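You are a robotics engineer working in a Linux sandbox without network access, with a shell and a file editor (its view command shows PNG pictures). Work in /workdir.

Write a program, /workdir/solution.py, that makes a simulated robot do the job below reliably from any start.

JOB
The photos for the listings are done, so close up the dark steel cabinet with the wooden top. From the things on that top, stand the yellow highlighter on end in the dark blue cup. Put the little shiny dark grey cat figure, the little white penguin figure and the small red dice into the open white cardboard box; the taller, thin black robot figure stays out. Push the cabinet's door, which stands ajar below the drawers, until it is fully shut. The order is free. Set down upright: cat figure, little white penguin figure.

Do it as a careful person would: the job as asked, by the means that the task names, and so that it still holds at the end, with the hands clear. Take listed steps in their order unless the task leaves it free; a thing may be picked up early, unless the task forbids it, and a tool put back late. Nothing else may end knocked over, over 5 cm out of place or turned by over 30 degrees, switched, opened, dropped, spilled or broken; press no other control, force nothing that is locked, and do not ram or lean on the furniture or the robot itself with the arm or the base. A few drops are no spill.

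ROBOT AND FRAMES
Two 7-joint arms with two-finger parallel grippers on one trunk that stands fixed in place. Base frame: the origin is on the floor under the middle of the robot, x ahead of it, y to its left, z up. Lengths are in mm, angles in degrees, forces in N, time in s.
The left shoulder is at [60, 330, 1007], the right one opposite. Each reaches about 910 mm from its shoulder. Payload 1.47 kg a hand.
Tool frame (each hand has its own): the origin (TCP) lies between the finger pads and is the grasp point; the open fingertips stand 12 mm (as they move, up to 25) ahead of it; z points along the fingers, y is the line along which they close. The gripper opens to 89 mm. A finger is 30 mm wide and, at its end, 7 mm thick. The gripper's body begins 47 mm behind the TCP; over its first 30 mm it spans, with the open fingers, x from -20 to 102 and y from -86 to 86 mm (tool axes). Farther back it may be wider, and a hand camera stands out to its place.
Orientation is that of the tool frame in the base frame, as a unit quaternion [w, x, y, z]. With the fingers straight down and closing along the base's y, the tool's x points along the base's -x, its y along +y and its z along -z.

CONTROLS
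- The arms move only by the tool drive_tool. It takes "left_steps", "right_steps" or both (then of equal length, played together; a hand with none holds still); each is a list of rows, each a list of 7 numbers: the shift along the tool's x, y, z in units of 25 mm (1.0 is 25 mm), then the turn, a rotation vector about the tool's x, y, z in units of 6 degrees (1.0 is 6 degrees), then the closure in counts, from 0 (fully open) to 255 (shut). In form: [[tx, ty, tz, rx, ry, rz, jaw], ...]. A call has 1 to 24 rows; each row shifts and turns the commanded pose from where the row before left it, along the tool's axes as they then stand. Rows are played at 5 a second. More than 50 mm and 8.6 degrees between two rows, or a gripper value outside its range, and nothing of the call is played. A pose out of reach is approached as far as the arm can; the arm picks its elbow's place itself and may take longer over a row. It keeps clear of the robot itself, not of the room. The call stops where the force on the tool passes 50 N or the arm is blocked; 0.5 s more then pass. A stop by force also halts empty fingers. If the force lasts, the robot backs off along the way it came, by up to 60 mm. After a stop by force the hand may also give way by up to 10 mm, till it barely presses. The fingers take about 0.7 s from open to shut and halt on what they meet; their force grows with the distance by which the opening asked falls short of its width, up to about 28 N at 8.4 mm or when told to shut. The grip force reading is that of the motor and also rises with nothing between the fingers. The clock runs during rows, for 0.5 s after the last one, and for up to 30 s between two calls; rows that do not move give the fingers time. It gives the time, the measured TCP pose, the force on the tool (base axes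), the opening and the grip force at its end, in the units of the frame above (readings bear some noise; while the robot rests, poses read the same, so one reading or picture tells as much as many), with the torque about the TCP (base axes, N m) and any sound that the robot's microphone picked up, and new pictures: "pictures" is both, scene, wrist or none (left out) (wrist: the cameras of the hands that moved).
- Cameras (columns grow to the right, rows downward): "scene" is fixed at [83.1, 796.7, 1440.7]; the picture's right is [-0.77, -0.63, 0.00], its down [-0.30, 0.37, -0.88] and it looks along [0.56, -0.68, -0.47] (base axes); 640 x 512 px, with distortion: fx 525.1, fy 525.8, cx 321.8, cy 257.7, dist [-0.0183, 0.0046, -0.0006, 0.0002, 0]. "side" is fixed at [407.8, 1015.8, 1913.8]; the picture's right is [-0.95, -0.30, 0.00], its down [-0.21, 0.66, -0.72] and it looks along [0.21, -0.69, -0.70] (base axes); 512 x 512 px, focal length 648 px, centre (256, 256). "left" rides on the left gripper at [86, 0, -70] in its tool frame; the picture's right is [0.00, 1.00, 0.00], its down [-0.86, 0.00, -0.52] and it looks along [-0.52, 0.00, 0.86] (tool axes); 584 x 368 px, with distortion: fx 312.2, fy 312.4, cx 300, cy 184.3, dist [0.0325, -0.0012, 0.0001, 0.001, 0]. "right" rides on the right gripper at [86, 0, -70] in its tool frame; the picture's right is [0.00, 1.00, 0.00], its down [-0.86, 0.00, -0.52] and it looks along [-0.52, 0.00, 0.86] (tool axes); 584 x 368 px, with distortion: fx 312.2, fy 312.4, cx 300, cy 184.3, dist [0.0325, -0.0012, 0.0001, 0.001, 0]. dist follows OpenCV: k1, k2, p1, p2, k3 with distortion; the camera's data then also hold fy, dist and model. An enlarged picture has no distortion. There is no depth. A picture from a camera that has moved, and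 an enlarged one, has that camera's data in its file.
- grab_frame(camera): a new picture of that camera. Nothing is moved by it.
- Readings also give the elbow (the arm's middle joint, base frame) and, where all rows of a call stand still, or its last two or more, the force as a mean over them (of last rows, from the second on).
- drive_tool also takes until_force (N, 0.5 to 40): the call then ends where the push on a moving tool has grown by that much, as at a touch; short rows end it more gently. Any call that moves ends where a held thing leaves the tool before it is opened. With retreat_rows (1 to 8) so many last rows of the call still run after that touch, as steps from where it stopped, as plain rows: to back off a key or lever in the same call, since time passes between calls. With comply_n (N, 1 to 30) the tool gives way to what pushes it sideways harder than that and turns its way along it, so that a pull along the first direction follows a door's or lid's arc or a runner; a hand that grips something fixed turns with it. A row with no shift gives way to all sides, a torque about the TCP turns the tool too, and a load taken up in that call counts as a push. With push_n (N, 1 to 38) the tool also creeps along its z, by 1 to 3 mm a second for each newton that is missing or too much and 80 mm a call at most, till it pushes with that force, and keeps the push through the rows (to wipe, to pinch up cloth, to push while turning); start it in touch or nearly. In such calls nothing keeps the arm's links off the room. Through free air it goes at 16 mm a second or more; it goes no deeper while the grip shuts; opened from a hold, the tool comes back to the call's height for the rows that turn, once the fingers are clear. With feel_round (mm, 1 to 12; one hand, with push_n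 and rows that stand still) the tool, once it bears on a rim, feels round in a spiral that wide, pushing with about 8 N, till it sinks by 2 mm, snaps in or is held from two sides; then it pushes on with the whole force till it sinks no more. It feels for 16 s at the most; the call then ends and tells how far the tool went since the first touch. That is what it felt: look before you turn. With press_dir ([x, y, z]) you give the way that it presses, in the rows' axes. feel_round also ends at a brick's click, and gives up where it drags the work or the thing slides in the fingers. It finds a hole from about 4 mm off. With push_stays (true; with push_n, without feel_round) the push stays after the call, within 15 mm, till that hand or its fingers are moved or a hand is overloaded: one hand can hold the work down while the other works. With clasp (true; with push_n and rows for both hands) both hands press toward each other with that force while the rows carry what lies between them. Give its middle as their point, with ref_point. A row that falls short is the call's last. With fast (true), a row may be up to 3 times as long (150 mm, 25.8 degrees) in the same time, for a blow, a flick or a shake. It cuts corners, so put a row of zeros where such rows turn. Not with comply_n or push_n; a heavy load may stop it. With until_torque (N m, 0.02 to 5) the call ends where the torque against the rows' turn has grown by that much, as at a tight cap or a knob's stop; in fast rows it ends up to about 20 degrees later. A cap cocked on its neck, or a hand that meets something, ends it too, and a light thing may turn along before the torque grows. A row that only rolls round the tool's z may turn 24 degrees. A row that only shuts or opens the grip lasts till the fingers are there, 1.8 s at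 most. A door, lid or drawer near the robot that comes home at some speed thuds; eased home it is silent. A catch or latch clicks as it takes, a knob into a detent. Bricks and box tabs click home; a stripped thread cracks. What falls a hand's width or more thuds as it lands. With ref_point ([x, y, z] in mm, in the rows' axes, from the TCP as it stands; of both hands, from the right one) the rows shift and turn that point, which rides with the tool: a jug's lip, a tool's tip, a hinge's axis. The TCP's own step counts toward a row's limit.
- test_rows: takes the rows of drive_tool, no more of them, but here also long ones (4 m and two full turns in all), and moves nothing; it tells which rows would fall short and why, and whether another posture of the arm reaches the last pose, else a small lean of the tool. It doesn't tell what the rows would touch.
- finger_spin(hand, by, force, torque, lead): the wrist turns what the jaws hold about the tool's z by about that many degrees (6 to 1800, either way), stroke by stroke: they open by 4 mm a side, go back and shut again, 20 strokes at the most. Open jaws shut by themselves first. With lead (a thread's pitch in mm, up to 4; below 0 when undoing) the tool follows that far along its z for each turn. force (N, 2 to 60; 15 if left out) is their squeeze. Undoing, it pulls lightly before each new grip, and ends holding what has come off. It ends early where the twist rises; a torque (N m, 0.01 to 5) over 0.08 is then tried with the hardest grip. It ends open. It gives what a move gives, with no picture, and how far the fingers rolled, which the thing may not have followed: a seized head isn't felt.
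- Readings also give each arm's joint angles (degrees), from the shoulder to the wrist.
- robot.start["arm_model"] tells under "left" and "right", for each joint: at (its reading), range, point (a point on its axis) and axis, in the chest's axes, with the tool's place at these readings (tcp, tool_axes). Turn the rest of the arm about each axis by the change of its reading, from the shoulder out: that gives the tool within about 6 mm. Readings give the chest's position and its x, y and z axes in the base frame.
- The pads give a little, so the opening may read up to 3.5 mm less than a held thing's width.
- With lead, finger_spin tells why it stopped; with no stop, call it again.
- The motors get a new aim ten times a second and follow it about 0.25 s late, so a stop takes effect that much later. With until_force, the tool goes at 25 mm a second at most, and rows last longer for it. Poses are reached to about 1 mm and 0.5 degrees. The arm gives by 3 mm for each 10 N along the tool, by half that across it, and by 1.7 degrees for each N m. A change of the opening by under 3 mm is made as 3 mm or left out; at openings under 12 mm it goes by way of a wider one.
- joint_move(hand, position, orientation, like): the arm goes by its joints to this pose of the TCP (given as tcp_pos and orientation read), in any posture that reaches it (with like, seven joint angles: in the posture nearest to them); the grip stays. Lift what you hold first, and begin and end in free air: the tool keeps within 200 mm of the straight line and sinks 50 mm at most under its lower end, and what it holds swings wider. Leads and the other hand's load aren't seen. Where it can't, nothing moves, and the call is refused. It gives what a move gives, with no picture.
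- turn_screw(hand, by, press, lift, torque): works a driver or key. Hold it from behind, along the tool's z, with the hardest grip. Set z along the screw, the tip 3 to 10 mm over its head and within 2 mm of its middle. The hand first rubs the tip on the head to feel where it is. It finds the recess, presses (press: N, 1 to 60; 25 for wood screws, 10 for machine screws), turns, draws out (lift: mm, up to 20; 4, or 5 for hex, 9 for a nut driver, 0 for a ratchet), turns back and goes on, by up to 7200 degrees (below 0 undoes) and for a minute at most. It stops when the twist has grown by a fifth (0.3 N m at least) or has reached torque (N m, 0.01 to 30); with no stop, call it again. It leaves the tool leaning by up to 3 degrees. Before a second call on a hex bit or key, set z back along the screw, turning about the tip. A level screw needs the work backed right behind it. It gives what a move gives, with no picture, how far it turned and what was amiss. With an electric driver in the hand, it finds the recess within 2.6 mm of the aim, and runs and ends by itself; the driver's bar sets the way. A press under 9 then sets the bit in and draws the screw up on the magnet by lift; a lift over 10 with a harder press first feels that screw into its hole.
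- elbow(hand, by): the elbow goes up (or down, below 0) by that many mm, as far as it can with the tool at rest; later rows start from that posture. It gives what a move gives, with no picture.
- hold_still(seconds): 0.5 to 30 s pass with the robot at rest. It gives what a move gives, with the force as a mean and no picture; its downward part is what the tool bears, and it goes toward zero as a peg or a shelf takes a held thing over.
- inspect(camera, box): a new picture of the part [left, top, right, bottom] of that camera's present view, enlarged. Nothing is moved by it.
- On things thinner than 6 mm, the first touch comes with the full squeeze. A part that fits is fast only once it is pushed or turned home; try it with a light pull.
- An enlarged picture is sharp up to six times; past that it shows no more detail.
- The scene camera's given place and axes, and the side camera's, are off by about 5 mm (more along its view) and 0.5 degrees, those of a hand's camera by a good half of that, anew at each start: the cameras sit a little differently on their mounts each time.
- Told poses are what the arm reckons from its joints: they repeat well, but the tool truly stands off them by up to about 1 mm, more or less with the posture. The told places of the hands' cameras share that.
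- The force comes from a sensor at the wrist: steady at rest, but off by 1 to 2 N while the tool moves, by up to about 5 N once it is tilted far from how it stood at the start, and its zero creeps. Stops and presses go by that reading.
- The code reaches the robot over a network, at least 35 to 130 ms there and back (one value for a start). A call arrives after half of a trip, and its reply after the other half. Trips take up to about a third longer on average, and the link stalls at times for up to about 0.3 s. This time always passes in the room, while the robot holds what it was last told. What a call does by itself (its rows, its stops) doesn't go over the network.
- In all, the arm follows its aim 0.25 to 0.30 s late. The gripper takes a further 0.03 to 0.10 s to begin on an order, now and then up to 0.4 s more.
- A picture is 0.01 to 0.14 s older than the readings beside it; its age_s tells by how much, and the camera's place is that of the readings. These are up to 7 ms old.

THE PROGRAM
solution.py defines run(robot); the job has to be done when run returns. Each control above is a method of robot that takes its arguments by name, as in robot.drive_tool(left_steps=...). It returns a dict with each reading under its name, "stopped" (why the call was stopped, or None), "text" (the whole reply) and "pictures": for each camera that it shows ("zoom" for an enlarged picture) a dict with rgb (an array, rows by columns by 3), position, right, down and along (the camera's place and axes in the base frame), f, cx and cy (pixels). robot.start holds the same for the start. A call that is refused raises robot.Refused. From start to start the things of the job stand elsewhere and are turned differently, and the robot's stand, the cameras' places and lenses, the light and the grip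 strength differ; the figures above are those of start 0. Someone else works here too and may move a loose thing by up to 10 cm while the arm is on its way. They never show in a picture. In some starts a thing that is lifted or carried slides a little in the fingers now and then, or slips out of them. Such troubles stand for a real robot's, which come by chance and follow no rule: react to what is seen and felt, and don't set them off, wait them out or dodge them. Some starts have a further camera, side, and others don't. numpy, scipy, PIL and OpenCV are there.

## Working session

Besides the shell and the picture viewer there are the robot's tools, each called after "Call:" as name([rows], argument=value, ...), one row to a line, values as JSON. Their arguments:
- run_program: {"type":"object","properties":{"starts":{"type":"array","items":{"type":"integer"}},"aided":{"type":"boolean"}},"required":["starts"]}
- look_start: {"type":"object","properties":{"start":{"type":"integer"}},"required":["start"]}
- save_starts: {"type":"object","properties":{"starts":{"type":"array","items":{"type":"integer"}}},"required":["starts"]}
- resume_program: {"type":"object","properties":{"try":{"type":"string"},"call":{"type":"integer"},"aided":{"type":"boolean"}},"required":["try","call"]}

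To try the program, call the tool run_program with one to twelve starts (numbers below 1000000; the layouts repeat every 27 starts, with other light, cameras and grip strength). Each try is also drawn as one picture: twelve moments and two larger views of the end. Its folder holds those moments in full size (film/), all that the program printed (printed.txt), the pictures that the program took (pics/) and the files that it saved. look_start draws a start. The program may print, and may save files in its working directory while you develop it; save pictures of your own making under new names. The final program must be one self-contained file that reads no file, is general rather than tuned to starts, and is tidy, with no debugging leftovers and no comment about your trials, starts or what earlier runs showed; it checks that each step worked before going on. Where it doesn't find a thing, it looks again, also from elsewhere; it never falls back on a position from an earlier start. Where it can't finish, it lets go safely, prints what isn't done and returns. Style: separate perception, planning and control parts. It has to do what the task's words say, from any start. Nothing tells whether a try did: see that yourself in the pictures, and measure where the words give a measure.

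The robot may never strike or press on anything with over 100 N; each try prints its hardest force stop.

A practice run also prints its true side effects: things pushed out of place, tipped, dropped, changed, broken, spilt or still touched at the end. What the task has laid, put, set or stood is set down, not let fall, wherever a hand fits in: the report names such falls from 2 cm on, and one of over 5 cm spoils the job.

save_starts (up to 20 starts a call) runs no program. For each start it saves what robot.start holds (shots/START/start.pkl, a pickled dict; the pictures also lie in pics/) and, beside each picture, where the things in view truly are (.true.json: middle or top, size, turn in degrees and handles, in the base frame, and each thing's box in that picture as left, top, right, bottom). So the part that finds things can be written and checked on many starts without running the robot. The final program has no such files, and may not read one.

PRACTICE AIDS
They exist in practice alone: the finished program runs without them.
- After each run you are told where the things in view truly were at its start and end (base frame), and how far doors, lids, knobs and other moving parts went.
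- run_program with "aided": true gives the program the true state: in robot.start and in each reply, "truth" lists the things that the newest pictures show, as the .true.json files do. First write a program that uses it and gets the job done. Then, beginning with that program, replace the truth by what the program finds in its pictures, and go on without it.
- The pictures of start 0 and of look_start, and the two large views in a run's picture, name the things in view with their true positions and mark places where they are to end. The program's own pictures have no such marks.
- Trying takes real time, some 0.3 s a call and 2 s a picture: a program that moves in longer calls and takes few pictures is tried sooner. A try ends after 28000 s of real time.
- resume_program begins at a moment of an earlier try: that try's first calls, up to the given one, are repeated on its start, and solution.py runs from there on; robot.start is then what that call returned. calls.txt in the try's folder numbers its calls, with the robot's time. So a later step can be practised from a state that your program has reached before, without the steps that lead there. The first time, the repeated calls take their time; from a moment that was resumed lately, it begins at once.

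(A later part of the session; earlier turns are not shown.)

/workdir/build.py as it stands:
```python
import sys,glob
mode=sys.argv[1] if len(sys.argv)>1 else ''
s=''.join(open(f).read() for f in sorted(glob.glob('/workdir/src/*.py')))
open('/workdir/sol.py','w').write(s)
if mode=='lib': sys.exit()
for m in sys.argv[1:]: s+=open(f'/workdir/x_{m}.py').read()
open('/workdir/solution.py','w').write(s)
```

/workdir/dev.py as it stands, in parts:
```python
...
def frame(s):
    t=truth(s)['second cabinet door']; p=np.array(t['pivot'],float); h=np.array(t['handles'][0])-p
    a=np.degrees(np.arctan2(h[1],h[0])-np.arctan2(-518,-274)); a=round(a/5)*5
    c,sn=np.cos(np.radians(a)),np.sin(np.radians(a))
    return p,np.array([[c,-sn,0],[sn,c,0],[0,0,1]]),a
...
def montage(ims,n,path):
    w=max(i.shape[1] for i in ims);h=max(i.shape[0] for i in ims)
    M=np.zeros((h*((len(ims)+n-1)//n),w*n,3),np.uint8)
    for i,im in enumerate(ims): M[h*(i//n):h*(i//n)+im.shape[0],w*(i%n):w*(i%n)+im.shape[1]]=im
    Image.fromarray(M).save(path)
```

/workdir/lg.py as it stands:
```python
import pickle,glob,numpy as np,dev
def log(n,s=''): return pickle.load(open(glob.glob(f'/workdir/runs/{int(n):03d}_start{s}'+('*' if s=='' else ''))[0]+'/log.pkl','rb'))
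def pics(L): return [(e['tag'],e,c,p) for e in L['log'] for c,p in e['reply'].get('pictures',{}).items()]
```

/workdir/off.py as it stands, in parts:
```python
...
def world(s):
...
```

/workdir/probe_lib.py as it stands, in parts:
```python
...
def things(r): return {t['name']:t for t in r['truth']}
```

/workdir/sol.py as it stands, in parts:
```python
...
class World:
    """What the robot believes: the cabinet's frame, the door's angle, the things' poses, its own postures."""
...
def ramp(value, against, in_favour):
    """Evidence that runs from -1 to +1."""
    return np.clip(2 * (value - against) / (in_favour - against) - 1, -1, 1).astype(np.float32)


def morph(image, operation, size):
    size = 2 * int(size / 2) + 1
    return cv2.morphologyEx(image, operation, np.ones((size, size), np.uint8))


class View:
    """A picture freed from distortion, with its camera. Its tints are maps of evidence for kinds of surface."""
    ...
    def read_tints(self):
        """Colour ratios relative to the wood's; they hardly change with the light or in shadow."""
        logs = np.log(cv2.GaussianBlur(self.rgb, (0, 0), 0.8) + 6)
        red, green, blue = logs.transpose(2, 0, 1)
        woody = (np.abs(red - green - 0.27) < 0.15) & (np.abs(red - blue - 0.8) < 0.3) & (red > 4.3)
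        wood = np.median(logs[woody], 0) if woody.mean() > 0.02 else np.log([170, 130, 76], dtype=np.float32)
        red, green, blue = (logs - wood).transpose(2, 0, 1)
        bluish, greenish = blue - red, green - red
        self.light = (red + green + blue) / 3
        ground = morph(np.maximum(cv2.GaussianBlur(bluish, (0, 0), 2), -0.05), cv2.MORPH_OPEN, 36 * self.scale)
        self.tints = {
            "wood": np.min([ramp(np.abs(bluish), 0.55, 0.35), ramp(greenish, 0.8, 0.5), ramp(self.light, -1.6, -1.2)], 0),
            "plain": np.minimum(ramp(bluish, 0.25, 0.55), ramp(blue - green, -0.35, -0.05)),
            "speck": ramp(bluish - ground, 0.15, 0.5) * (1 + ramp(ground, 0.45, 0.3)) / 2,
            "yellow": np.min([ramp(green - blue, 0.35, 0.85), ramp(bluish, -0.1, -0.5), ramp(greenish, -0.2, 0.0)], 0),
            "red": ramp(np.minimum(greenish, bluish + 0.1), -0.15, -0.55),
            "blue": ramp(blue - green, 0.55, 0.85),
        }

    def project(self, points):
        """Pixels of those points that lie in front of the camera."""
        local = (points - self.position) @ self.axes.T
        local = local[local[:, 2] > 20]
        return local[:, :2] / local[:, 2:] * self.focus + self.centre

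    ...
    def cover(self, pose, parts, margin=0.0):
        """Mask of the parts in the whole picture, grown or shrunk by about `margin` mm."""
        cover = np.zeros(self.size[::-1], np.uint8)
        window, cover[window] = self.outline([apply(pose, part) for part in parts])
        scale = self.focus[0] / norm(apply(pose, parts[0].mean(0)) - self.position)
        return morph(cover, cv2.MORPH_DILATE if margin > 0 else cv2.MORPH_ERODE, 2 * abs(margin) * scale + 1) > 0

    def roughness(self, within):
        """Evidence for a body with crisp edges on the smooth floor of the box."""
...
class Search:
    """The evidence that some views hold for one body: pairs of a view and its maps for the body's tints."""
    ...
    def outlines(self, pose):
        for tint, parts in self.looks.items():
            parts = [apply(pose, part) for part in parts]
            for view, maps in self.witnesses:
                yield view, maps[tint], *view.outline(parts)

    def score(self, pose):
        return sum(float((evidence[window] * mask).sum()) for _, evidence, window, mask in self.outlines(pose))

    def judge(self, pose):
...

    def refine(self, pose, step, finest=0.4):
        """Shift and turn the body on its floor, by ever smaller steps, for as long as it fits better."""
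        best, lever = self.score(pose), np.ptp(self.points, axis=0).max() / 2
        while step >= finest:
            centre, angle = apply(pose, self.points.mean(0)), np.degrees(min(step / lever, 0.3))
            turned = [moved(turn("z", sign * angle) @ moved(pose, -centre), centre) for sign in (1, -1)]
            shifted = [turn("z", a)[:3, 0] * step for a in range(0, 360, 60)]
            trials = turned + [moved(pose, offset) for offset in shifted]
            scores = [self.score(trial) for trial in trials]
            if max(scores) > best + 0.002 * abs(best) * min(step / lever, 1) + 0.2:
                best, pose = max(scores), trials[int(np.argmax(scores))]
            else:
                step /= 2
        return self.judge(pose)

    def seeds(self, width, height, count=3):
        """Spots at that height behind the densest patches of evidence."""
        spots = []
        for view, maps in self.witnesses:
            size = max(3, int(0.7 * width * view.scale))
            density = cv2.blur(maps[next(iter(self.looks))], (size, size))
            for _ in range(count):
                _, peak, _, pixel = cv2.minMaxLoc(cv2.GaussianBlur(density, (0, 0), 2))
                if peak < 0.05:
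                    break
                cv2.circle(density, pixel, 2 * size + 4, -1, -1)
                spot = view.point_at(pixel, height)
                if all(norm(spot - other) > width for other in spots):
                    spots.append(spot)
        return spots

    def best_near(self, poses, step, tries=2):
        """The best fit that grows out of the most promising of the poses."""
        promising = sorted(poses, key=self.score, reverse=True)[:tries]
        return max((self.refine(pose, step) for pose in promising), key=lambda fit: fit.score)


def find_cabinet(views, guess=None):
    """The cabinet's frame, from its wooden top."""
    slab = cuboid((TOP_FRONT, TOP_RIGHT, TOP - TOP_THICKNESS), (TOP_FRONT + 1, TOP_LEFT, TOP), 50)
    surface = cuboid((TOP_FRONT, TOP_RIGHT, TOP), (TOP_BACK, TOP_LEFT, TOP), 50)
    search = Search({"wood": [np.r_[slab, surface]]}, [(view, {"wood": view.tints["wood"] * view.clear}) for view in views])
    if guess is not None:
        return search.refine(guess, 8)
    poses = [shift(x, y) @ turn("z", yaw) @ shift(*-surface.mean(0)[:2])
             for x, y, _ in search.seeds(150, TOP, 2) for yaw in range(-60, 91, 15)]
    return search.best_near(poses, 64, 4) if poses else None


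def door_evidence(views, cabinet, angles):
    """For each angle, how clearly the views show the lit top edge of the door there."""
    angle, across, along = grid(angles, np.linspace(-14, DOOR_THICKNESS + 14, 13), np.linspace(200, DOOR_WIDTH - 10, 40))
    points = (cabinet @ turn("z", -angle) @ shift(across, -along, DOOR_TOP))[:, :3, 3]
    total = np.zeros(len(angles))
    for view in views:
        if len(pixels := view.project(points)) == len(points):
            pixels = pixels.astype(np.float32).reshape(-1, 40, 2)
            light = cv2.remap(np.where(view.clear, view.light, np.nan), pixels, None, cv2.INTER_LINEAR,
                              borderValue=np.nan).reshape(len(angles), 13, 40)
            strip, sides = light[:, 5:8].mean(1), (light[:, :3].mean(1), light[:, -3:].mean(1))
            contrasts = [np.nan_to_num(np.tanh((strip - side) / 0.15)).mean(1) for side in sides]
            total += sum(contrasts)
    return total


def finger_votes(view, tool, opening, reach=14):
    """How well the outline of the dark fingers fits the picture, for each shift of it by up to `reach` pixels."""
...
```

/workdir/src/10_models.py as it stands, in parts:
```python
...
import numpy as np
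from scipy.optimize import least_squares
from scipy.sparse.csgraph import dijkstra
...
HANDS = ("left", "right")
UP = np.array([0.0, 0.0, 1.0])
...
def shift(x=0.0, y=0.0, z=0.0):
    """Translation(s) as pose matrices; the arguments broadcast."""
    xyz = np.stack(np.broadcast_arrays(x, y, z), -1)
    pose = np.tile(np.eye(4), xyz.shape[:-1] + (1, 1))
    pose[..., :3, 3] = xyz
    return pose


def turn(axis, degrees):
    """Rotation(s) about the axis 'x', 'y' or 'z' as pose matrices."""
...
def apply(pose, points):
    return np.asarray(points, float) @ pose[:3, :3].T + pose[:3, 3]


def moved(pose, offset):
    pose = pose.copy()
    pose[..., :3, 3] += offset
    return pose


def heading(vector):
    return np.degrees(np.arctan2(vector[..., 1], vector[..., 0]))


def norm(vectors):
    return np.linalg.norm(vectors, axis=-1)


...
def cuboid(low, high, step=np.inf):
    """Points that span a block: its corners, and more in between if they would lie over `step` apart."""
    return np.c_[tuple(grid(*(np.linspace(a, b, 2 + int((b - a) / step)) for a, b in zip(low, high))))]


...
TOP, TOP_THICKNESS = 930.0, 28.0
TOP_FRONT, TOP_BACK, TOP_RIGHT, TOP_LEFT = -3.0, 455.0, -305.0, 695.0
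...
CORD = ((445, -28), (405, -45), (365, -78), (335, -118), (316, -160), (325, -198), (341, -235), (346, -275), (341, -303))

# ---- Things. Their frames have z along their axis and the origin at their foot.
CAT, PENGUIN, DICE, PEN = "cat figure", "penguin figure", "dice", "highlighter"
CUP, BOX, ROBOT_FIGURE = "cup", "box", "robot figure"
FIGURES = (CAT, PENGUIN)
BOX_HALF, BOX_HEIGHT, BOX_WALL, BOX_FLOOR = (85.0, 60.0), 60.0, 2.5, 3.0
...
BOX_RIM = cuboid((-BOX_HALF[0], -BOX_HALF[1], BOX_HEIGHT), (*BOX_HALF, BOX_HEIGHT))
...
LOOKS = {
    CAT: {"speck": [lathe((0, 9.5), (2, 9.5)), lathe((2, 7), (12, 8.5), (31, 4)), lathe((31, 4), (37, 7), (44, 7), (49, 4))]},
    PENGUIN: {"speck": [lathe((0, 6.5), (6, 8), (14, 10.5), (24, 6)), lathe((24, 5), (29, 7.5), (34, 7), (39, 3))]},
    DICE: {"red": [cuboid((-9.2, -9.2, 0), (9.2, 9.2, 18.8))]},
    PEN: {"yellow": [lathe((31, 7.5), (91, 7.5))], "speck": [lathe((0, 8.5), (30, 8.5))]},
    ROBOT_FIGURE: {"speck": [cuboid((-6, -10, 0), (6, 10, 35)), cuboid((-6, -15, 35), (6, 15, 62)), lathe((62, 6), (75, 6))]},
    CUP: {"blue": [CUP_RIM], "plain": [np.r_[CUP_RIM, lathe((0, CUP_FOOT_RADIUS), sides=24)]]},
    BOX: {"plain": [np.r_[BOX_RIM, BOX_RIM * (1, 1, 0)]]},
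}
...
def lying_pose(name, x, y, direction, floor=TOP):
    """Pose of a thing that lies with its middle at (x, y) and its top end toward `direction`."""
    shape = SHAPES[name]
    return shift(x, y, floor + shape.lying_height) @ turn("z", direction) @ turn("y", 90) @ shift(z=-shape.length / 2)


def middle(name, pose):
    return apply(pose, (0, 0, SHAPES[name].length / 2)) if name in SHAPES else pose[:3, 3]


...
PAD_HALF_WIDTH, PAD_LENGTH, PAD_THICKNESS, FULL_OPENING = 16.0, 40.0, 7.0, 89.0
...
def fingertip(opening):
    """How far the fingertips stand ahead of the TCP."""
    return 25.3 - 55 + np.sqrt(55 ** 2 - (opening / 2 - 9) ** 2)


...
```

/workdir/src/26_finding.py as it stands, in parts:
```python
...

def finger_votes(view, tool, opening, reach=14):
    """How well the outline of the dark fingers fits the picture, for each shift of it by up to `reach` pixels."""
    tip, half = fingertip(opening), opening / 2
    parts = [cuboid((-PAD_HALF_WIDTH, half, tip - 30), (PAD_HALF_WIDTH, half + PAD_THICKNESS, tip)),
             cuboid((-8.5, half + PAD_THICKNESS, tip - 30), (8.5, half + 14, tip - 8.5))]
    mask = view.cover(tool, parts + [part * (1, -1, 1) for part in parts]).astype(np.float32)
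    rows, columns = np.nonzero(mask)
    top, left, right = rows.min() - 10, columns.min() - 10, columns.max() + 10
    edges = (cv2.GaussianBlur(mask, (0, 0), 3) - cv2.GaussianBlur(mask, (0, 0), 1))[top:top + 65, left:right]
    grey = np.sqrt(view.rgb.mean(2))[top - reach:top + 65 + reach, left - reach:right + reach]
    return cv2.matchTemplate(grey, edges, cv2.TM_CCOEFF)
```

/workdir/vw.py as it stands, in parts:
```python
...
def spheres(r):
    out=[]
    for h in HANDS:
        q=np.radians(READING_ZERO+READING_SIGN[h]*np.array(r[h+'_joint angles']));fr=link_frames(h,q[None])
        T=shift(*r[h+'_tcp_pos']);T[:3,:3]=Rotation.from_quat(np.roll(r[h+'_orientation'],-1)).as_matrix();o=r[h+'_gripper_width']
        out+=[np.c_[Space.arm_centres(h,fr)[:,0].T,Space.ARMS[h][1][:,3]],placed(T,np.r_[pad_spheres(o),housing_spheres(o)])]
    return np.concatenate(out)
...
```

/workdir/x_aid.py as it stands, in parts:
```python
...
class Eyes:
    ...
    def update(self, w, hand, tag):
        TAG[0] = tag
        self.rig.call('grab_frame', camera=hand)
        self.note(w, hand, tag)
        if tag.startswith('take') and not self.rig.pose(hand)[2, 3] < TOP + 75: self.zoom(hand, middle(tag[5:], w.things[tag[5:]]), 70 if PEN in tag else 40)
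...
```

View /workdir/v/c.png

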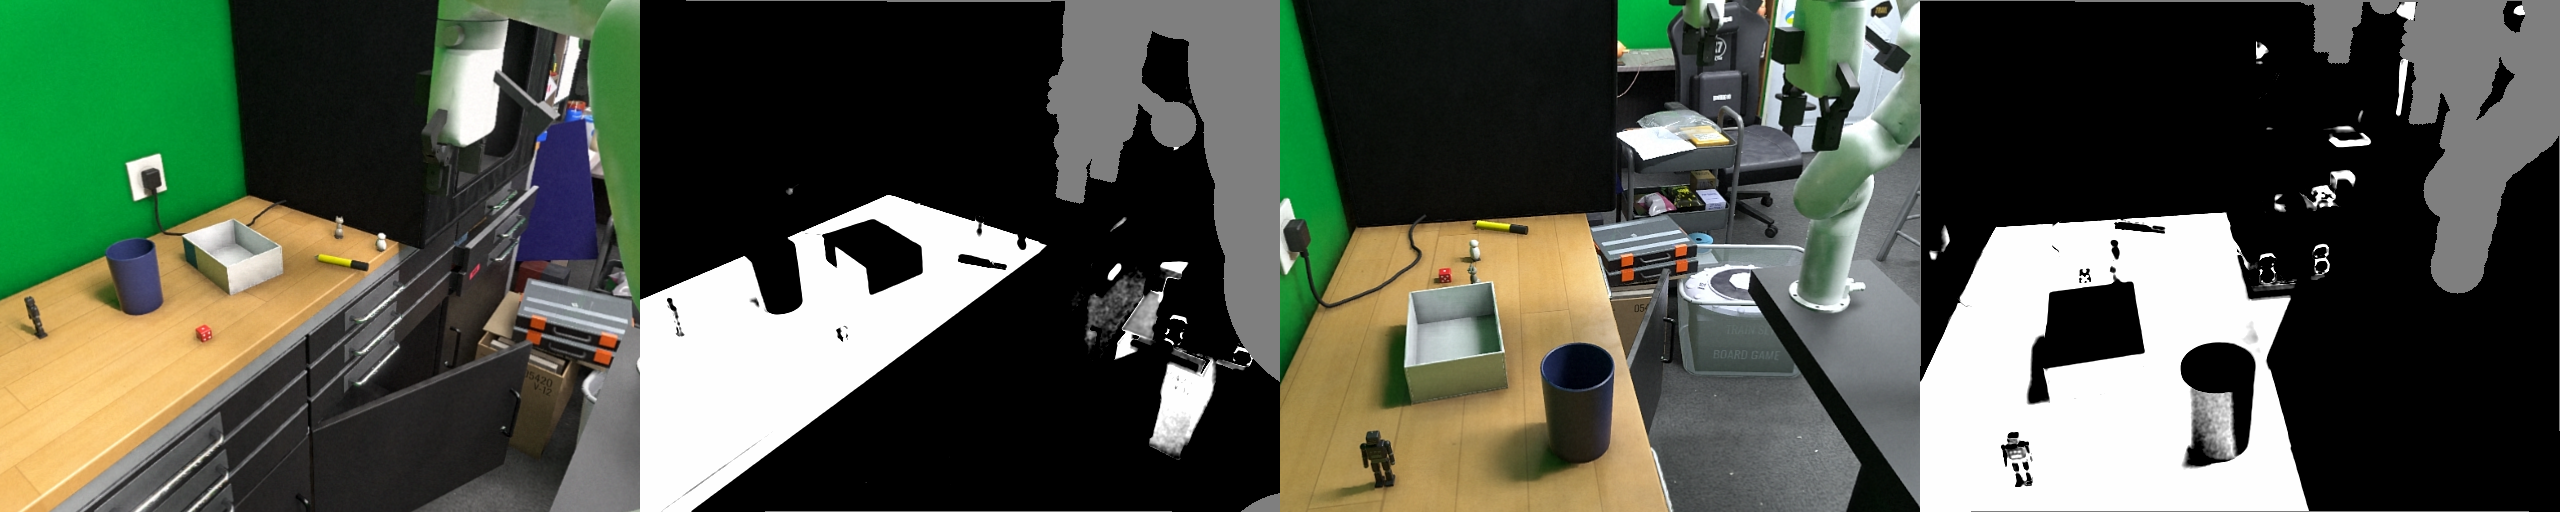

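```bash
cd /workdir && python3 - <<'E'
p='/workdir/src/26_finding.py';s=open(p).read()
a=s.index('    def refine(self');b=s.index('    def seeds(')
s=s[:a]+'''    def refine(self, pose, step):
        """Shift and turn the body on its floor till it fits best, trying steps of about `step` mm first."""
        centre, lever = apply(pose, self.points.mean(0)), np.ptp(self.points, axis=0).max() / 2
        pixels_per_mm = sum(view.focus[0] / norm(view.position - centre) for view, _ in self.witnesses)

        def changed(change):
            return moved(turn("z", np.degrees(change[2] / lever)) @ moved(pose, -centre), centre + (*change[:2], 0))

        def cost(change):
            return 0.01 * lever * pixels_per_mm * norm(change) - self.score(changed(change))

        change = np.zeros(3)
        for size in (step, -step / 3):
            simplex = change + np.r_[np.zeros((1, 3)), size * np.eye(3)]
            change = minimize(cost, change, method="Nelder-Mead",
                              options=dict(initial_simplex=simplex, xatol=0.3, fatol=np.inf)).x
        return self.judge(changed(change))

'''+s[b:]
s=s.replace('''    slab = cuboid((TOP_FRONT, TOP_RIGHT, TOP - TOP_THICKNESS), (TOP_FRONT + 1, TOP_LEFT, TOP), 50)
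    surface = cuboid((TOP_FRONT, TOP_RIGHT, TOP), (TOP_BACK, TOP_LEFT, TOP), 50)
    search = Search({"wood": [np.r_[slab, surface]]}, ''','''    search = Search({"wood": [np.r_[SURFACE, FRONT_EDGE]]}, ''').replace("-surface.mean","-SURFACE.mean")
s=s.replace('''def door_evidence(''','''def open_ground(view, world, name, boxed):
    """Pixels that can tell about the thing: those with a known background and nothing else in them."""
    if boxed:
        ground = view.cover(world.things[BOX], [BOX_RIM], -6)
    else:
        ground = view.cover(world.cabinet, [SURFACE], -5)
        if name in (BOX, CUP):
            ground |= view.cover(world.cabinet, [SURFACE[SURFACE[:, 0] > TOP_BACK - 60], WALL], -5)
        ground &= ~view.cover(world.cabinet, WIRING, 6)
    for other, pose in world.things.items():
        if other != name and not (boxed and other == BOX):
            ground &= ~view.cover(pose, [part for parts in LOOKS[other].values() for part in parts], 4)
    return ground & view.clear


def search_for(name, views, world, boxed=False):
    witnesses = []
    for view in views:
        ground = open_ground(view, world, name, boxed)
        tints = {**view.tints, "speck": view.roughness(ground)} if boxed else view.tints
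        witnesses.append((view, {tint: tints[tint] * ground for tint in LOOKS[name]}))
    return Search(LOOKS[name], witnesses)


def resting_fits(search, name, spot, floor):
    """The best fits near the spot, one for each way that the thing can rest."""
    x, y, _ = spot
    step, fits = 25 if name in (BOX, CUP) else 6, []
    if name != PEN:
        turns = {BOX: range(0, 180, 20), DICE: (0, 30, 60), ROBOT_FIGURE: (0, 60, 120)}.get(name, (0,))
        fits.append(search.best_near([shift(x, y, floor) @ turn("z", yaw) for yaw in turns], step))
    if name == PEN or name in FIGURES:
        along = -12 * (name == PEN)
        fits.append(search.best_near([lying_pose(name, x, y, yaw, floor) @ shift(z=along) for yaw in range(0, 360, 30)], step, 4))
    return fits


def door_evidence(''')
open(p,'w').write(s)
p='/workdir/src/10_models.py';s=open(p).read()
s=s.replace("import least_squares","import minimize")
s=s.replace('''
# ---- Things. Their''','''SURFACE = cuboid((TOP_FRONT, TOP_RIGHT, TOP), (TOP_BACK, TOP_LEFT, TOP), 50)
FRONT_EDGE = cuboid((TOP_FRONT, TOP_RIGHT, TOP - TOP_THICKNESS), (TOP_FRONT, TOP_LEFT, TOP), 50)
WALL = cuboid((TOP_BACK, TOP_RIGHT, TOP), (TOP_BACK, TOP_LEFT, TOP + 300), 100)
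WIRING = [np.r_[cuboid((*a, TOP), (*a, TOP + 8)), cuboid((*b, TOP), (*b, TOP + 8))] for a, b in zip(CORD, CORD[1:])]
WIRING += [cuboid((425, -65, 1015), (TOP_BACK, 25, 1105)), cuboid((430, -35, TOP), (450, -10, 1015))]

# ---- Things. Their''')
s=s.replace('''    BOX: {"plain": [np.r_[BOX_RIM, BOX_RIM * (1, 1, 0)]]},''','''    BOX: {"plain": [np.r_[BOX_RIM, BOX_RIM * (1, 1, 0)]],
          "ridge": [np.r_[side, side - BOX_WALL * np.sign(side) * (1, 1, 0)]
                    for side in (BOX_RIM[BOX_RIM[:, axis] * sign > 0] for axis, sign in product((0, 1), (1, -1)))]},''')
open(p,'w').write(s)
p='/workdir/src/24_views.py';s=open(p).read()
s=s.replace('''            "blue": ramp(blue - green, 0.55, 0.85),
''','''            "blue": ramp(blue - green, 0.55, 0.85),
            "ridge": 2 + 2 * ramp(morph(blue, cv2.MORPH_TOPHAT, 5 * self.scale + 4), 0.04, 0.3),
''')
open(p,'w').write(s)
E
python3 build.py lib; cat > pt.py <<'E'
import lg,dev,time,numpy as np,sys
from sol import *
from vw import spheres
np.set_printoptions(precision=1,suppress=True,linewidth=170)
TN = {'little cat figure': CAT, 'little penguin figure': PENGUIN, 'dice': DICE, 'highlighter': PEN, 'pen cup': CUP, 'brush cup': CUP, 'open white box': BOX, 'open box': BOX}
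def tool(r,h):
    T=shift(*r[h+'_tcp_pos']);T[:3,:3]=Rotation.from_quat(np.roll(r[h+'_orientation'],-1)).as_matrix();return T
def tr(r): return {TN[t['name']]:t for t in r['truth'] if t['name'] in TN}
def cab(s):
    p,R,a=dev.frame(s);return shift(*p)@turn('z',a)
def calib(L):
    votes={h:0 for h in HANDS};each={h:[] for h in HANDS}
    for t,e,c,p in lg.pics(L):
        r=e['reply']
        if c in HANDS and (t=='survey' or t.startswith('take')):
            v=finger_votes(View(p,np.zeros((0,4))),tool(r,c),r[c+'_gripper_width']);votes[c]=votes[c]+v
            each[c].append(tuple(np.array(cv2.minMaxLoc(v)[3])-14))
    return {h:np.array(cv2.minMaxLoc(v)[3])-14 if np.ndim(v) else np.zeros(2) for h,v in votes.items()},each
def mk(r,c,p,px):
    err=-(px[c][0]*np.array(p['right'])+px[c][1]*np.array(p['down']))*116/p['f'] if c in px else 0
    return View(p,spheres(r),err)
RUNS=[(8,s) for s in (1,2,6,8,13,16)]
if __name__=='__main__':
 for n,s in RUNS:
    L=lg.log(n,s);px,each=calib(L);print('start',s,{h:' '.join(f'{a},{b}' for a,b in v) for h,v in each.items()})
    P=[(e['reply'],c,p) for t,e,c,p in lg.pics(L) if t=='survey']
    V=[mk(*x,px) for x in P];T={}
    for r,_,_ in P: T.update(tr(r))
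    C=cab(s);f=find_cabinet(V,C@shift(8,-15)@turn('z',1));e=np.linalg.inv(C)@f.pose;print('  cab',e[:2,3],round(heading(e[:3,0]),1))
    w=World(f.pose,{})
    for name in (CUP,BOX,PEN,DICE):
        t=time.time();S=search_for(name,V,w)
        fits=[f for sp in S.seeds({CUP:60,BOX:100}.get(name,15),TOP+{CUP:100,BOX:40}.get(name,10),1) for f in resting_fits(S,name,sp,TOP)]
        f=max(fits,key=lambda f:f.score);w.things[name]=f.pose;tt=T[name]
        yaw=heading(f.pose[:3,2] if name==PEN else f.pose[:3,0]);per=90 if name==DICE else 180
        print('  ',name,(middle(name,f.pose)-tt.get('centre',tt.get('top')))[:2],f"{(yaw-tt['yaw']+per/2)%per-per/2:.1f} sc{f.score:.0f} m{f.match:.2f} sh{f.shown:.2f} n{len(fits)} {time.time()-t:.1f}s")
    Ss={n:search_for(n,V,w) for n in (CAT,PENGUIN,ROBOT_FIGURE)}
    T[ROBOT_FIGURE]=dict(centre=apply(C,(291,330,TOP)))
    for sp in Ss[CAT].seeds(18,TOP+22,5):
        who=min(Ss,key=lambda n:norm((sp-T[n]['centre'])[:2]));d=norm((sp-T[who]['centre'])[:2]);out=f"   {who[:3]} d{d:.0f}"
        for n,S in Ss.items():
            fs=resting_fits(S,n,sp,TOP);out+=f" | {n[:3]} "+' '.join(f"{f.score:.0f}({f.match:.2f})" for f in fs)
            if n==who:
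                li=np.concatenate([v.light[win][(m>0)&(ev[win]>0)] for v,ev,win,m in S.outlines(fs[0].pose)]+[[0]])
                out+=f" err{(fs[0].pose[:3,3]-T[n]['centre'])[:2]} L{np.percentile(li,[50,80]).round(2).tolist()}"
        print(out)
E
python3 pt.py
```

```text
start 1 {'left': '-6,10 0,12 -7,10 -2,11 -3,10 -3,11 -3,11 -3,12 -3,12 -2,11 -3,10', 'right': ''}
  cab [5.2 0.8] -0.1
   cup [3.2 0.5] -56.0 sc19048 m0.84 sh0.63 n1 0.0s
   box [7.  0.1] 0.6 sc33955 m0.94 sh1.00 n1 0.1s
   highlighter [ 3.4 -0.4] 1.3 sc1122 m0.79 sh1.00 n2 0.2s
   dice [ 5.8 -0.3] 4.0 sc611 m0.62 sh1.00 n1 0.0s
   rob d45 | cat 228(0.38) 47(0.08) | pen 136(0.29) 55(0.11) | rob 134(0.13) err[4.5 1.3] L[-0.96, -0.77]
   pen d3 | cat 406(0.60) 350(0.46) | pen 557(0.94) 459(0.72) err[ 4.9 -3.2] L[0.37, 0.59] | rob 199(0.22)
   cat d6 | cat 113(0.30) -59(-0.11) err[3.3 3.3] L[-0.06, 0.22] | pen 153(0.47) 76(0.18) | rob -105(-0.18)
   rob d39 | cat 229(0.39) 49(0.09) | pen -41(-0.07) 69(0.15) | rob 110(0.10) err[8.4 3.5] L[-0.97, -0.78]
   rob d10 | cat 220(0.36) 53(0.09) | pen 138(0.29) 70(0.15) | rob 137(0.13) err[ 2.8 -0.6] L[-0.96, -0.77]
start 2 {'left': '-5,6 -6,5 -9,5 -5,1 -5,2 -4,2 -4,4 -5,2 -6,2 -7,3 -4,2', 'right': ''}
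  cab [-0.  6.] 0.2
   cup [-2.3  4.4] -5.3 sc14345 m0.95 sh1.00 n1 0.0s
   box [-1.3  2.5] -0.8 sc45577 m0.98 sh1.00 n1 0.1s
   highlighter [0.8 5. ] 1.1 sc2197 m0.76 sh1.00 n1 0.1s
   dice [-1.2  3.5] 3.5 sc275 m0.42 sh1.00 n1 0.0s
   pen d4 | cat 660(0.58) 188(0.14) | pen 909(0.94) 527(0.46) err[-0.6  2. ] L[0.16, 0.41] | rob -35(-0.02)
   rob d30 | cat 301(0.65) 170(0.33) | pen 191(0.48) 148(0.38) | rob 340(0.40) err[-3.5  6. ] L[-0.88, -0.69]
   cat d12 | cat 544(0.81) 334(0.43) err[0.2 1.2] L[-0.0, 0.12] | pen 419(0.72) 414(0.64) | rob 76(0.07)
   rob d7 | cat 301(0.62) 170(0.33) | pen 191(0.54) 143(0.36) | rob 341(0.41) err[-3.7  5.9] L[-0.87, -0.69]
start 6 {'left': '-7,9 -1,9 -4,10 -5,10 -3,8 -2,8 -3,8 -5,9 -3,10 -3,7 -4,9', 'right': '12,11 11,13 12,12 12,11 10,14 11,12'}
  cab [4.6 4.6] -0.3
   cup [4.3 0.4] -18.2 sc24466 m0.96 sh1.00 n1 0.0s
   box [4.2 1. ] -0.1 sc46216 m1.00 sh1.00 n1 0.1s
   highlighter [ 2.5 -1.6] 0.6 sc1369 m0.62 sh1.00 n2 0.2s
   dice [4.8 0.5] -1.0 sc731 m0.77 sh1.00 n1 0.0s
   rob d35 | cat 344(0.49) 20(0.03) | pen 257(0.43) 126(0.23) | rob 385(0.32) err[ 0.8 -0.2] L[-1.02, -0.79]
   pen d8 | cat 437(0.57) 325(0.37) | pen 636(0.97) 537(0.72) err[ 3.4 -0.4] L[0.41, 0.62] | rob 14(0.01)
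   cat d13 | cat 378(0.78) 330(0.66) err[ 3.7 -1.7] L[0.03, 0.18] | pen 302(0.64) 292(0.65) | rob 250(0.43)
   pen d119 | cat 4(0.18) 22(0.48) | pen 4(0.07) 20(0.44) err[-65.6  84. ] L[0.21, 0.5] | rob 0(0.00)
   rob d10 | cat 349(0.53) 175(0.23) | pen 255(0.44) 141(0.23) | rob 387(0.33) err[ 0.8 -0.2] L[-1.02, -0.79]
start 8 {'left': '4,1 2,-1 0,0 2,-3 4,-3 3,-1 3,-2', 'right': ''}
  cab [2.8 0.7] -0.2
   cup [ 4.  -0.9] 62.5 sc26644 m0.93 sh1.00 n1 0.0s
   box [ 3.5 -1.8] 0.0 sc42797 m0.99 sh1.00 n1 0.1s
   highlighter [ 2.8 -3.9] 1.1 sc1631 m0.78 sh1.00 n1 0.1s
   dice [ 3.5 -0.6] -2.7 sc296 m0.71 sh1.00 n2 0.0s
   cat d14 | cat 235(0.51) 186(0.39) err[ 3.1 -1.3] L[-0.17, 0.14] | pen 247(0.63) 231(0.55) | rob 54(0.09)
   rob d39 | cat 278(0.41) 66(0.10) | pen 151(0.28) 79(0.14) | rob 134(0.11) err[ 2.5 -1.3] L[-0.95, -0.74]
   pen d5 | cat 406(0.67) 355(0.52) | pen 509(0.90) 426(0.71) err[ 1.8 -3.6] L[0.44, 0.62] | rob 266(0.39)
   cat d12 | cat 234(0.53) 186(0.39) err[ 3.1 -3.2] L[-0.17, 0.14] | pen 242(0.62) 235(0.54) | rob 50(0.08)
   rob d12 | cat 277(0.41) 92(0.13) | pen 148(0.28) 82(0.15) | rob 142(0.12) err[ 4.8 -0. ] L[-0.95, -0.74]
   cat d149 | cat 0(0.00) 17(0.32) err[-152.8  -57.7] L[0.0, 0.0] | pen 13(0.62) 19(0.44) | rob 0(0.00)
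start 13 {'left': '-3,9 -4,7 -5,7 -1,5 0,5 -3,5 -4,5 2,4 -1,6', 'right': ''}
  cab [ 3.3 -3.5] -0.0
   cup [2.6 0. ] 45.5 sc27731 m0.98 sh1.00 n1 0.0s
   box [ 6.  -0.4] 0.4 sc37113 m0.95 sh1.00 n1 0.1s
   highlighter [ 6.6 -1.7] 3.4 sc2087 m0.72 sh1.00 n2 0.2s
   dice [ 4.5 -1.3] -2.2 sc457 m0.73 sh1.00 n1 0.0s
   rob d45 | cat 259(0.39) 86(0.13) | pen 169(0.32) 16(0.03) | rob 189(0.16) err[1.7 1.8] L[-0.97, -0.76]
   pen d6 | cat 155(0.35) 78(0.16) | pen 244(0.66) 240(0.61) err[ 5.4 -6.9] L[0.37, 0.57] | rob -41(-0.07)
   rob d34 | cat 259(0.39) 93(0.14) | pen -4(-0.01) 84(0.15) | rob 197(0.17) err[2.2 2.2] L[-0.97, -0.77]
   cat d8 | cat 287(0.55) 210(0.36) err[ 7.4 -5.2] L[-0.03, 0.15] | pen 311(0.65) 254(0.54) | rob 141(0.21)
   rob d13 | cat 250(0.38) 90(0.13) | pen 167(0.31) 94(0.17) | rob 192(0.16) err[1.7 1.5] L[-0.97, -0.77]
start 16 {'left': '4,8 4,8 -3,8 -1,7 0,7 1,7 1,8 1,7 0,6 0,8 1,8 -1,8 0,7 0,7 0,8 0,7 0,7 -1,7 0,7 1,8 0,7 -1,7 0,7', 'right': ''}
  cab [3.6 0.8] 0.1
   cup [1.7 1.9] 9.7 sc14616 m0.87 sh1.00 n2 0.1s
   box [1.1 3.4] 1.1 sc47475 m0.99 sh1.00 n1 0.1s
   highlighter [1.9 3.4] 0.5 sc727 m0.95 sh0.98 n1 0.1s
   dice [3.2 3.7] -6.2 sc473 m0.60 sh1.00 n1 0.0s
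   rob d30 | cat 283(0.60) 148(0.28) | pen 174(0.41) 118(0.30) | rob 204(0.24) err[0.2 5.8] L[-0.87, -0.7]
   pen d4 | cat 401(0.69) 18(0.02) | pen 452(0.87) 144(0.18) err[2.7 0.9] L[0.18, 0.35] | rob -59(-0.06)
   cat d3 | cat 236(0.79) 21(0.04) err[1.1 0.3] L[-0.45, -0.12] | pen 219(0.79) 119(0.28) | rob -66(-0.12)
   rob d11 | cat 280(0.59) 149(0.29) | pen 167(0.43) 118(0.30) | rob 205(0.24) err[1.  4.6] L[-0.88, -0.71]
```

```bash
cd /workdir && cat > t11.py <<'E'
from pt import *
ims=[]
for n,s in ((8,16),(8,8),(8,6)):
    L=lg.log(n,s)
    P=[(e['reply'],c,p) for t,e,c,p in lg.pics(L) if c in HANDS and t=='survey'][1:2]+[(e['reply'],c,p) for t,e,c,p in lg.pics(L) if c in HANDS and t=='take dice'][:1]
    for r,c,p in P:
        v=View(p,np.zeros((0,4)));o=r[c+'_gripper_width'];tip,half=fingertip(o),o/2
        parts = [cuboid((-PAD_HALF_WIDTH, half, tip - 30), (PAD_HALF_WIDTH, half + PAD_THICKNESS, tip)),cuboid((-8.5, half + PAD_THICKNESS, tip - 30), (8.5, half + 14, tip - 8.5))]
        k=4;x0,y0=(245,195) if o<1 else (185,195);W=110 if o<1 else 230
        im=cv2.resize((255*(v.rgb[y0:y0+95,x0:x0+W]/255)**.55).astype(np.uint8),None,fx=k,fy=k,interpolation=cv2.INTER_CUBIC)
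        for q in parts+[q*(1,-1,1) for q in parts]:
            px=(v.project(apply(tool(r,c),q))-(x0,y0)+.5)*k-.5
            cv2.polylines(im,[cv2.convexHull(px.astype(np.int32))],True,(255,0,0),1)
        ims.append(im)
dev.montage([np.hstack(ims[i:i+2]) for i in (0,2,4)],1,'v/fing.png')
E
python3 t11.py
```

```text
(no output)
```

View /workdir/v/fing.png

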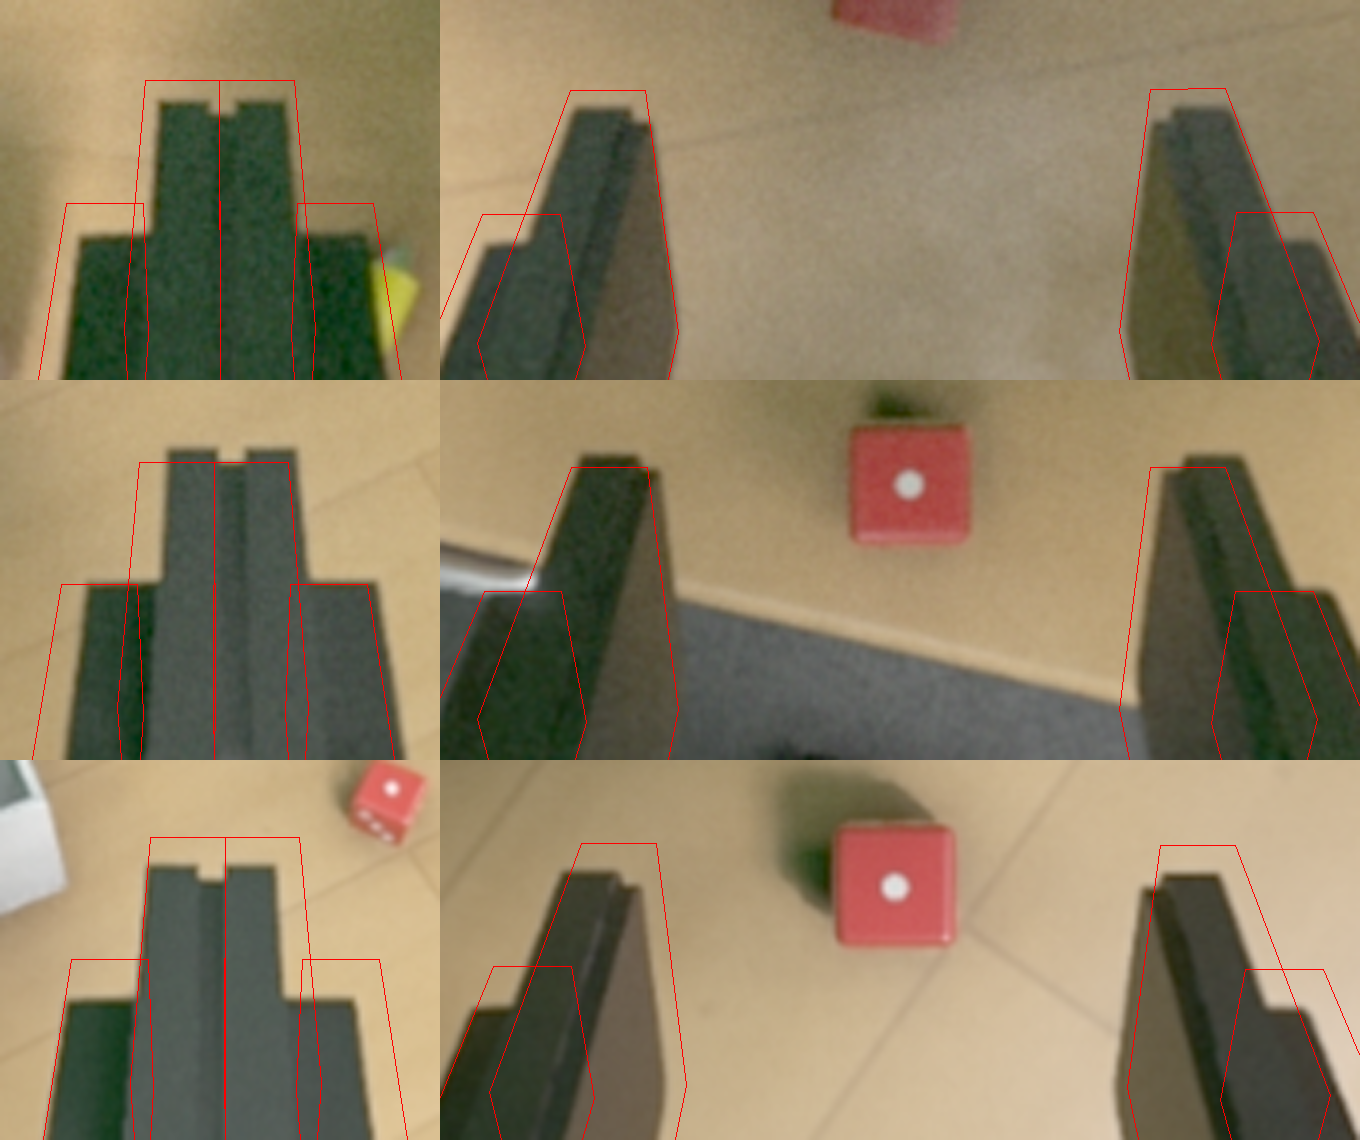

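```bash
cd /workdir && python3 - <<'E'
p='/workdir/src/26_finding.py';s=open(p).read()
a=s.index('    parts = [cuboid((-PAD_HALF');b=s.index('    mask = view.cover(tool')
s=s[:a]+'''    parts = [cuboid((-14.5, half + 0.3, tip - 30), (14.5, half + 5.8, tip)),
             cuboid((-6, half + 5, tip - 30), (6, half + 13, tip - 8.5))]
'''+s[b:]
s=s.replace("reach=14","reach=18")
open(p,'w').write(s)
E
sed -i 's/-14)/-18)/; s/\[3\])-14 if/[3])-18 if/' pt.py; python3 build.py lib; cat > t11.py <<'E'
from pt import *
for n,s in RUNS+[(7,0)]:
    L=lg.log(n,s);px,each=calib(L);print('start',s,{h:' '.join(f'{a},{b}' for a,b in v[:11]) for h,v in each.items()})
    C=cab(s);T=tr(L['start'])
    for t,e,c,p in lg.pics(L):
        r=e['reply'];T.update(tr(r))
        if c in HANDS and t.startswith('take'):
            name=t[5:];tt=T[name]
            if name in FIGURES and tt['tilt']>30: continue
            w=World(C,{})
            for k in (BOX,CUP):
                if k in T: w.things[k]=shift(*T[k].get('centre',T[k].get('top'))[:2],TOP)@turn('z',T[k]['yaw'])
            v=mk(r,c,p,px);S=search_for(name,[v],w);cc=np.array(tt['centre'],float)
            g=[lying_pose(name,cc[0]+3,cc[1]-3,tt['yaw']+a) for a in (0,180)] if name==PEN else [shift(cc[0]+3,cc[1]-3,TOP)@turn('z',tt['yaw']+5)]
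            f=S.best_near(g,4);Tl=tool(r,c);y=Tl[:3,1];x=np.cross(y,UP);x*=np.sign(x@(cc-Tl[:3,3]*0-v.position+100*Tl[:3,2]*0+0)*0+x@-Tl[:3,0] or 1)
            er=middle(name,f.pose)-cc;er[2]=0;yaw=heading(f.pose[:3,2] if name==PEN else f.pose[:3,0])
            print(f"   {name[:4]} {c[0]} d{norm(v.position-cc):.0f} back{er@x:5.1f} side{er@y:5.1f} yaw{(yaw-tt['yaw']+45)%90-45:3.0f} m{f.match:.2f} sh{f.shown:.2f}",end='' if norm(v.position-cc)>150 else '\n')
    print()
E
python3 t11.py
```

```text
start 1 {'left': '-3,5 -3,6 -3,6 -2,5 -4,5 -6,6 -3,6 -2,5 -1,6 -3,6 -3,5', 'right': ''}
   high l d222 back -2.5 side -1.3 yaw  1 m0.90 sh1.00   high l d168 back -0.7 side -1.0 yaw  2 m0.85 sh1.00   dice l d207 back -1.4 side -0.6 yaw  1 m0.88 sh1.00   dice l d154 back -1.6 side -0.1 yaw -0 m0.86 sh1.00   peng l d216 back -1.4 side -0.6 yaw  7 m0.81 sh1.00   peng l d163 back -0.0 side -0.4 yaw  8 m0.48 sh1.00   cat  l d216 back -2.8 side -1.8 yaw  7 m0.74 sh1.00   cat  l d164 back -2.4 side -2.4 yaw  1 m0.83 sh1.00
start 2 {'left': '-7,0 -8,0 -7,0 -5,-2 -5,-1 -3,-2 0,-1 0,-1 0,-1 -7,-1 -4,-1', 'right': ''}
   high l d213 back -2.8 side  1.2 yaw  3 m0.67 sh1.00   high l d160 back -3.3 side  1.9 yaw  1 m0.65 sh1.00   dice l d183 back -1.0 side -0.1 yaw  1 m0.73 sh1.00   dice l d139 back -1.8 side  0.0 yaw -0 m0.69 sh1.00
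   peng l d179 back  0.4 side -0.1 yaw 12 m-0.06 sh1.00   peng l d135 back  2.8 side  0.5 yaw 21 m0.30 sh0.99
   cat  l d181 back -2.5 side -2.6 yaw 12 m0.84 sh1.00   cat  l d136 back -2.5 side -2.2 yaw 13 m0.83 sh0.96

start 6 {'left': '-4,4 -4,5 -7,5 -8,4 -4,4 -2,4 -2,4 -4,4 -1,4 1,3 -1,4', 'right': '11,5 10,7 11,6 10,6 9,9 9,7'}
   high l d206 back -2.9 side  1.8 yaw  1 m0.80 sh0.60   high l d153 back -3.5 side  2.8 yaw  1 m0.81 sh0.30   high l d208 back -2.1 side  1.2 yaw  1 m0.81 sh1.00   high l d157 back -2.5 side  2.4 yaw  1 m0.81 sh0.96   high r d196 back 16.9 side  0.4 yaw  3 m0.30 sh1.00   high r d98 back  3.3 side  1.8 yaw  2 m0.67 sh1.00
   high r d195 back 18.0 side  1.8 yaw  2 m0.47 sh1.00   high r d166 back 27.6 side  2.2 yaw  3 m0.10 sh1.00   high r d196 back 17.1 side  1.9 yaw  2 m0.47 sh1.00   high r d167 back 81.7 side  8.8 yaw  8 m0.24 sh0.81   dice l d203 back -1.1 side -0.4 yaw  2 m0.87 sh1.00   dice l d154 back -0.9 side -0.2 yaw  1 m0.66 sh1.00   peng l d211 back -1.5 side -0.9 yaw  4 m0.91 sh1.00   peng l d158 back -0.8 side  0.5 yaw  8 m0.59 sh1.00
start 8 {'left': '1,-5 5,-6 3,-4 3,-16 3,-6 3,-6 2,-5', 'right': ''}
   high l d217 back -3.5 side  0.8 yaw  1 m0.82 sh1.00   high l d164 back -4.0 side  1.8 yaw  1 m0.83 sh1.00   dice l d203 back -0.8 side -0.1 yaw  1 m0.87 sh1.00   dice l d153 back -0.7 side  0.1 yaw -0 m0.82 sh1.00
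start 13 {'left': '-1,4 -2,2 -2,2 1,0 1,0 -8,1 -9,2 6,0 3,2', 'right': ''}
   high l d221 back -2.7 side -2.2 yaw  3 m0.87 sh1.00   high l d170 back -1.3 side -2.3 yaw  2 m0.89 sh1.00   dice l d207 back -1.8 side  0.1 yaw  0 m0.90 sh1.00   dice l d155 back -1.1 side  0.3 yaw  1 m0.86 sh1.00   peng l d216 back -1.5 side  0.4 yaw 16 m0.83 sh1.00   peng l d162 back  0.2 side  0.3 yaw  8 m0.63 sh1.00
start 16 {'left': '1,3 1,3 0,3 0,2 0,2 0,1 -1,2 1,1 0,1 -1,2 -2,2', 'right': ''}
   high l d212 back -0.7 side  0.5 yaw  2 m0.71 sh1.00   high l d160 back -2.1 side  1.6 yaw  2 m0.76 sh1.00   dice l d192 back -1.4 side  0.2 yaw  4 m0.35 sh1.00   dice l d145 back -2.1 side -0.4 yaw  2 m0.06 sh0.92
   peng l d178 back  3.3 side  1.2 yaw 24 m0.43 sh1.00   peng l d135 back  5.9 side  0.5 yaw 10 m0.28 sh0.99
   cat  l d174 back -0.4 side -3.7 yaw 25 m0.69 sh0.97   cat  l d132 back -1.4 side -1.5 yaw  9 m-0.33 sh0.93

start 0 {'left': '-6,13 -3,10 -4,10 0,10 0,10 -1,10 -1,10 -5,9 0,9 -2,9 -1,10', 'right': ''}
   high l d222 back -1.2 side -4.7 yaw 10 m0.39 sh1.00   high l d169 back -0.7 side -2.4 yaw  6 m0.65 sh1.00   high l d230 back -2.7 side -3.3 yaw  0 m0.00 sh0.00   high l d218 back -2.9 side -0.7 yaw -1 m0.76 sh1.00   high l d164 back -2.4 side -0.7 yaw -1 m0.84 sh1.00   dice l d206 back -0.7 side  1.4 yaw -0 m0.89 sh1.00   dice l d155 back -1.0 side  0.7 yaw  0 m0.86 sh1.00   peng l d215 back -1.4 side -0.5 yaw  6 m0.75 sh1.00   peng l d162 back -0.8 side  0.5 yaw 15 m0.53 sh1.00   cat  l d216 back  2.2 side  1.8 yaw  5 m0.50 sh1.00   cat  l d163 back  1.4 side  0.3 yaw  2 m-0.03 sh1.00
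```

```bash
cd /workdir && cat > t12.py <<'E'
from pt import *
ims=[]
for n,s,tag,idx in ((8,2,'take penguin figure',(0,1)),(8,16,'take dice',(0,1)),(8,16,'take penguin figure',(0,1)),(8,16,'take cat figure',(0,1)),(7,0,'take cat figure',(0,1)),(8,13,'take dice',(0,)),(8,13,'take penguin figure',(0,)),(8,6,'take highlighter',(4,7))):
    L=lg.log(n,s);px,_=calib(L)
    P=[(e['reply'],c,p) for t,e,c,p in lg.pics(L) if c in HANDS and t==tag]
    for i in idx:
        v=mk(*P[i],px);T=v.tints
        cr=(slice(90,368),slice(170,430))
        ims+=[(255*(v.rgb/255)**.7).astype(np.uint8)[cr],(np.stack([T['red'],T['speck'],np.maximum(T['speck'],T['yellow'])],-1)*127+127).astype(np.uint8)[cr]]
dev.montage(ims,8,'v/ev.png')
E
python3 t12.py
```

```text
(no output)
```

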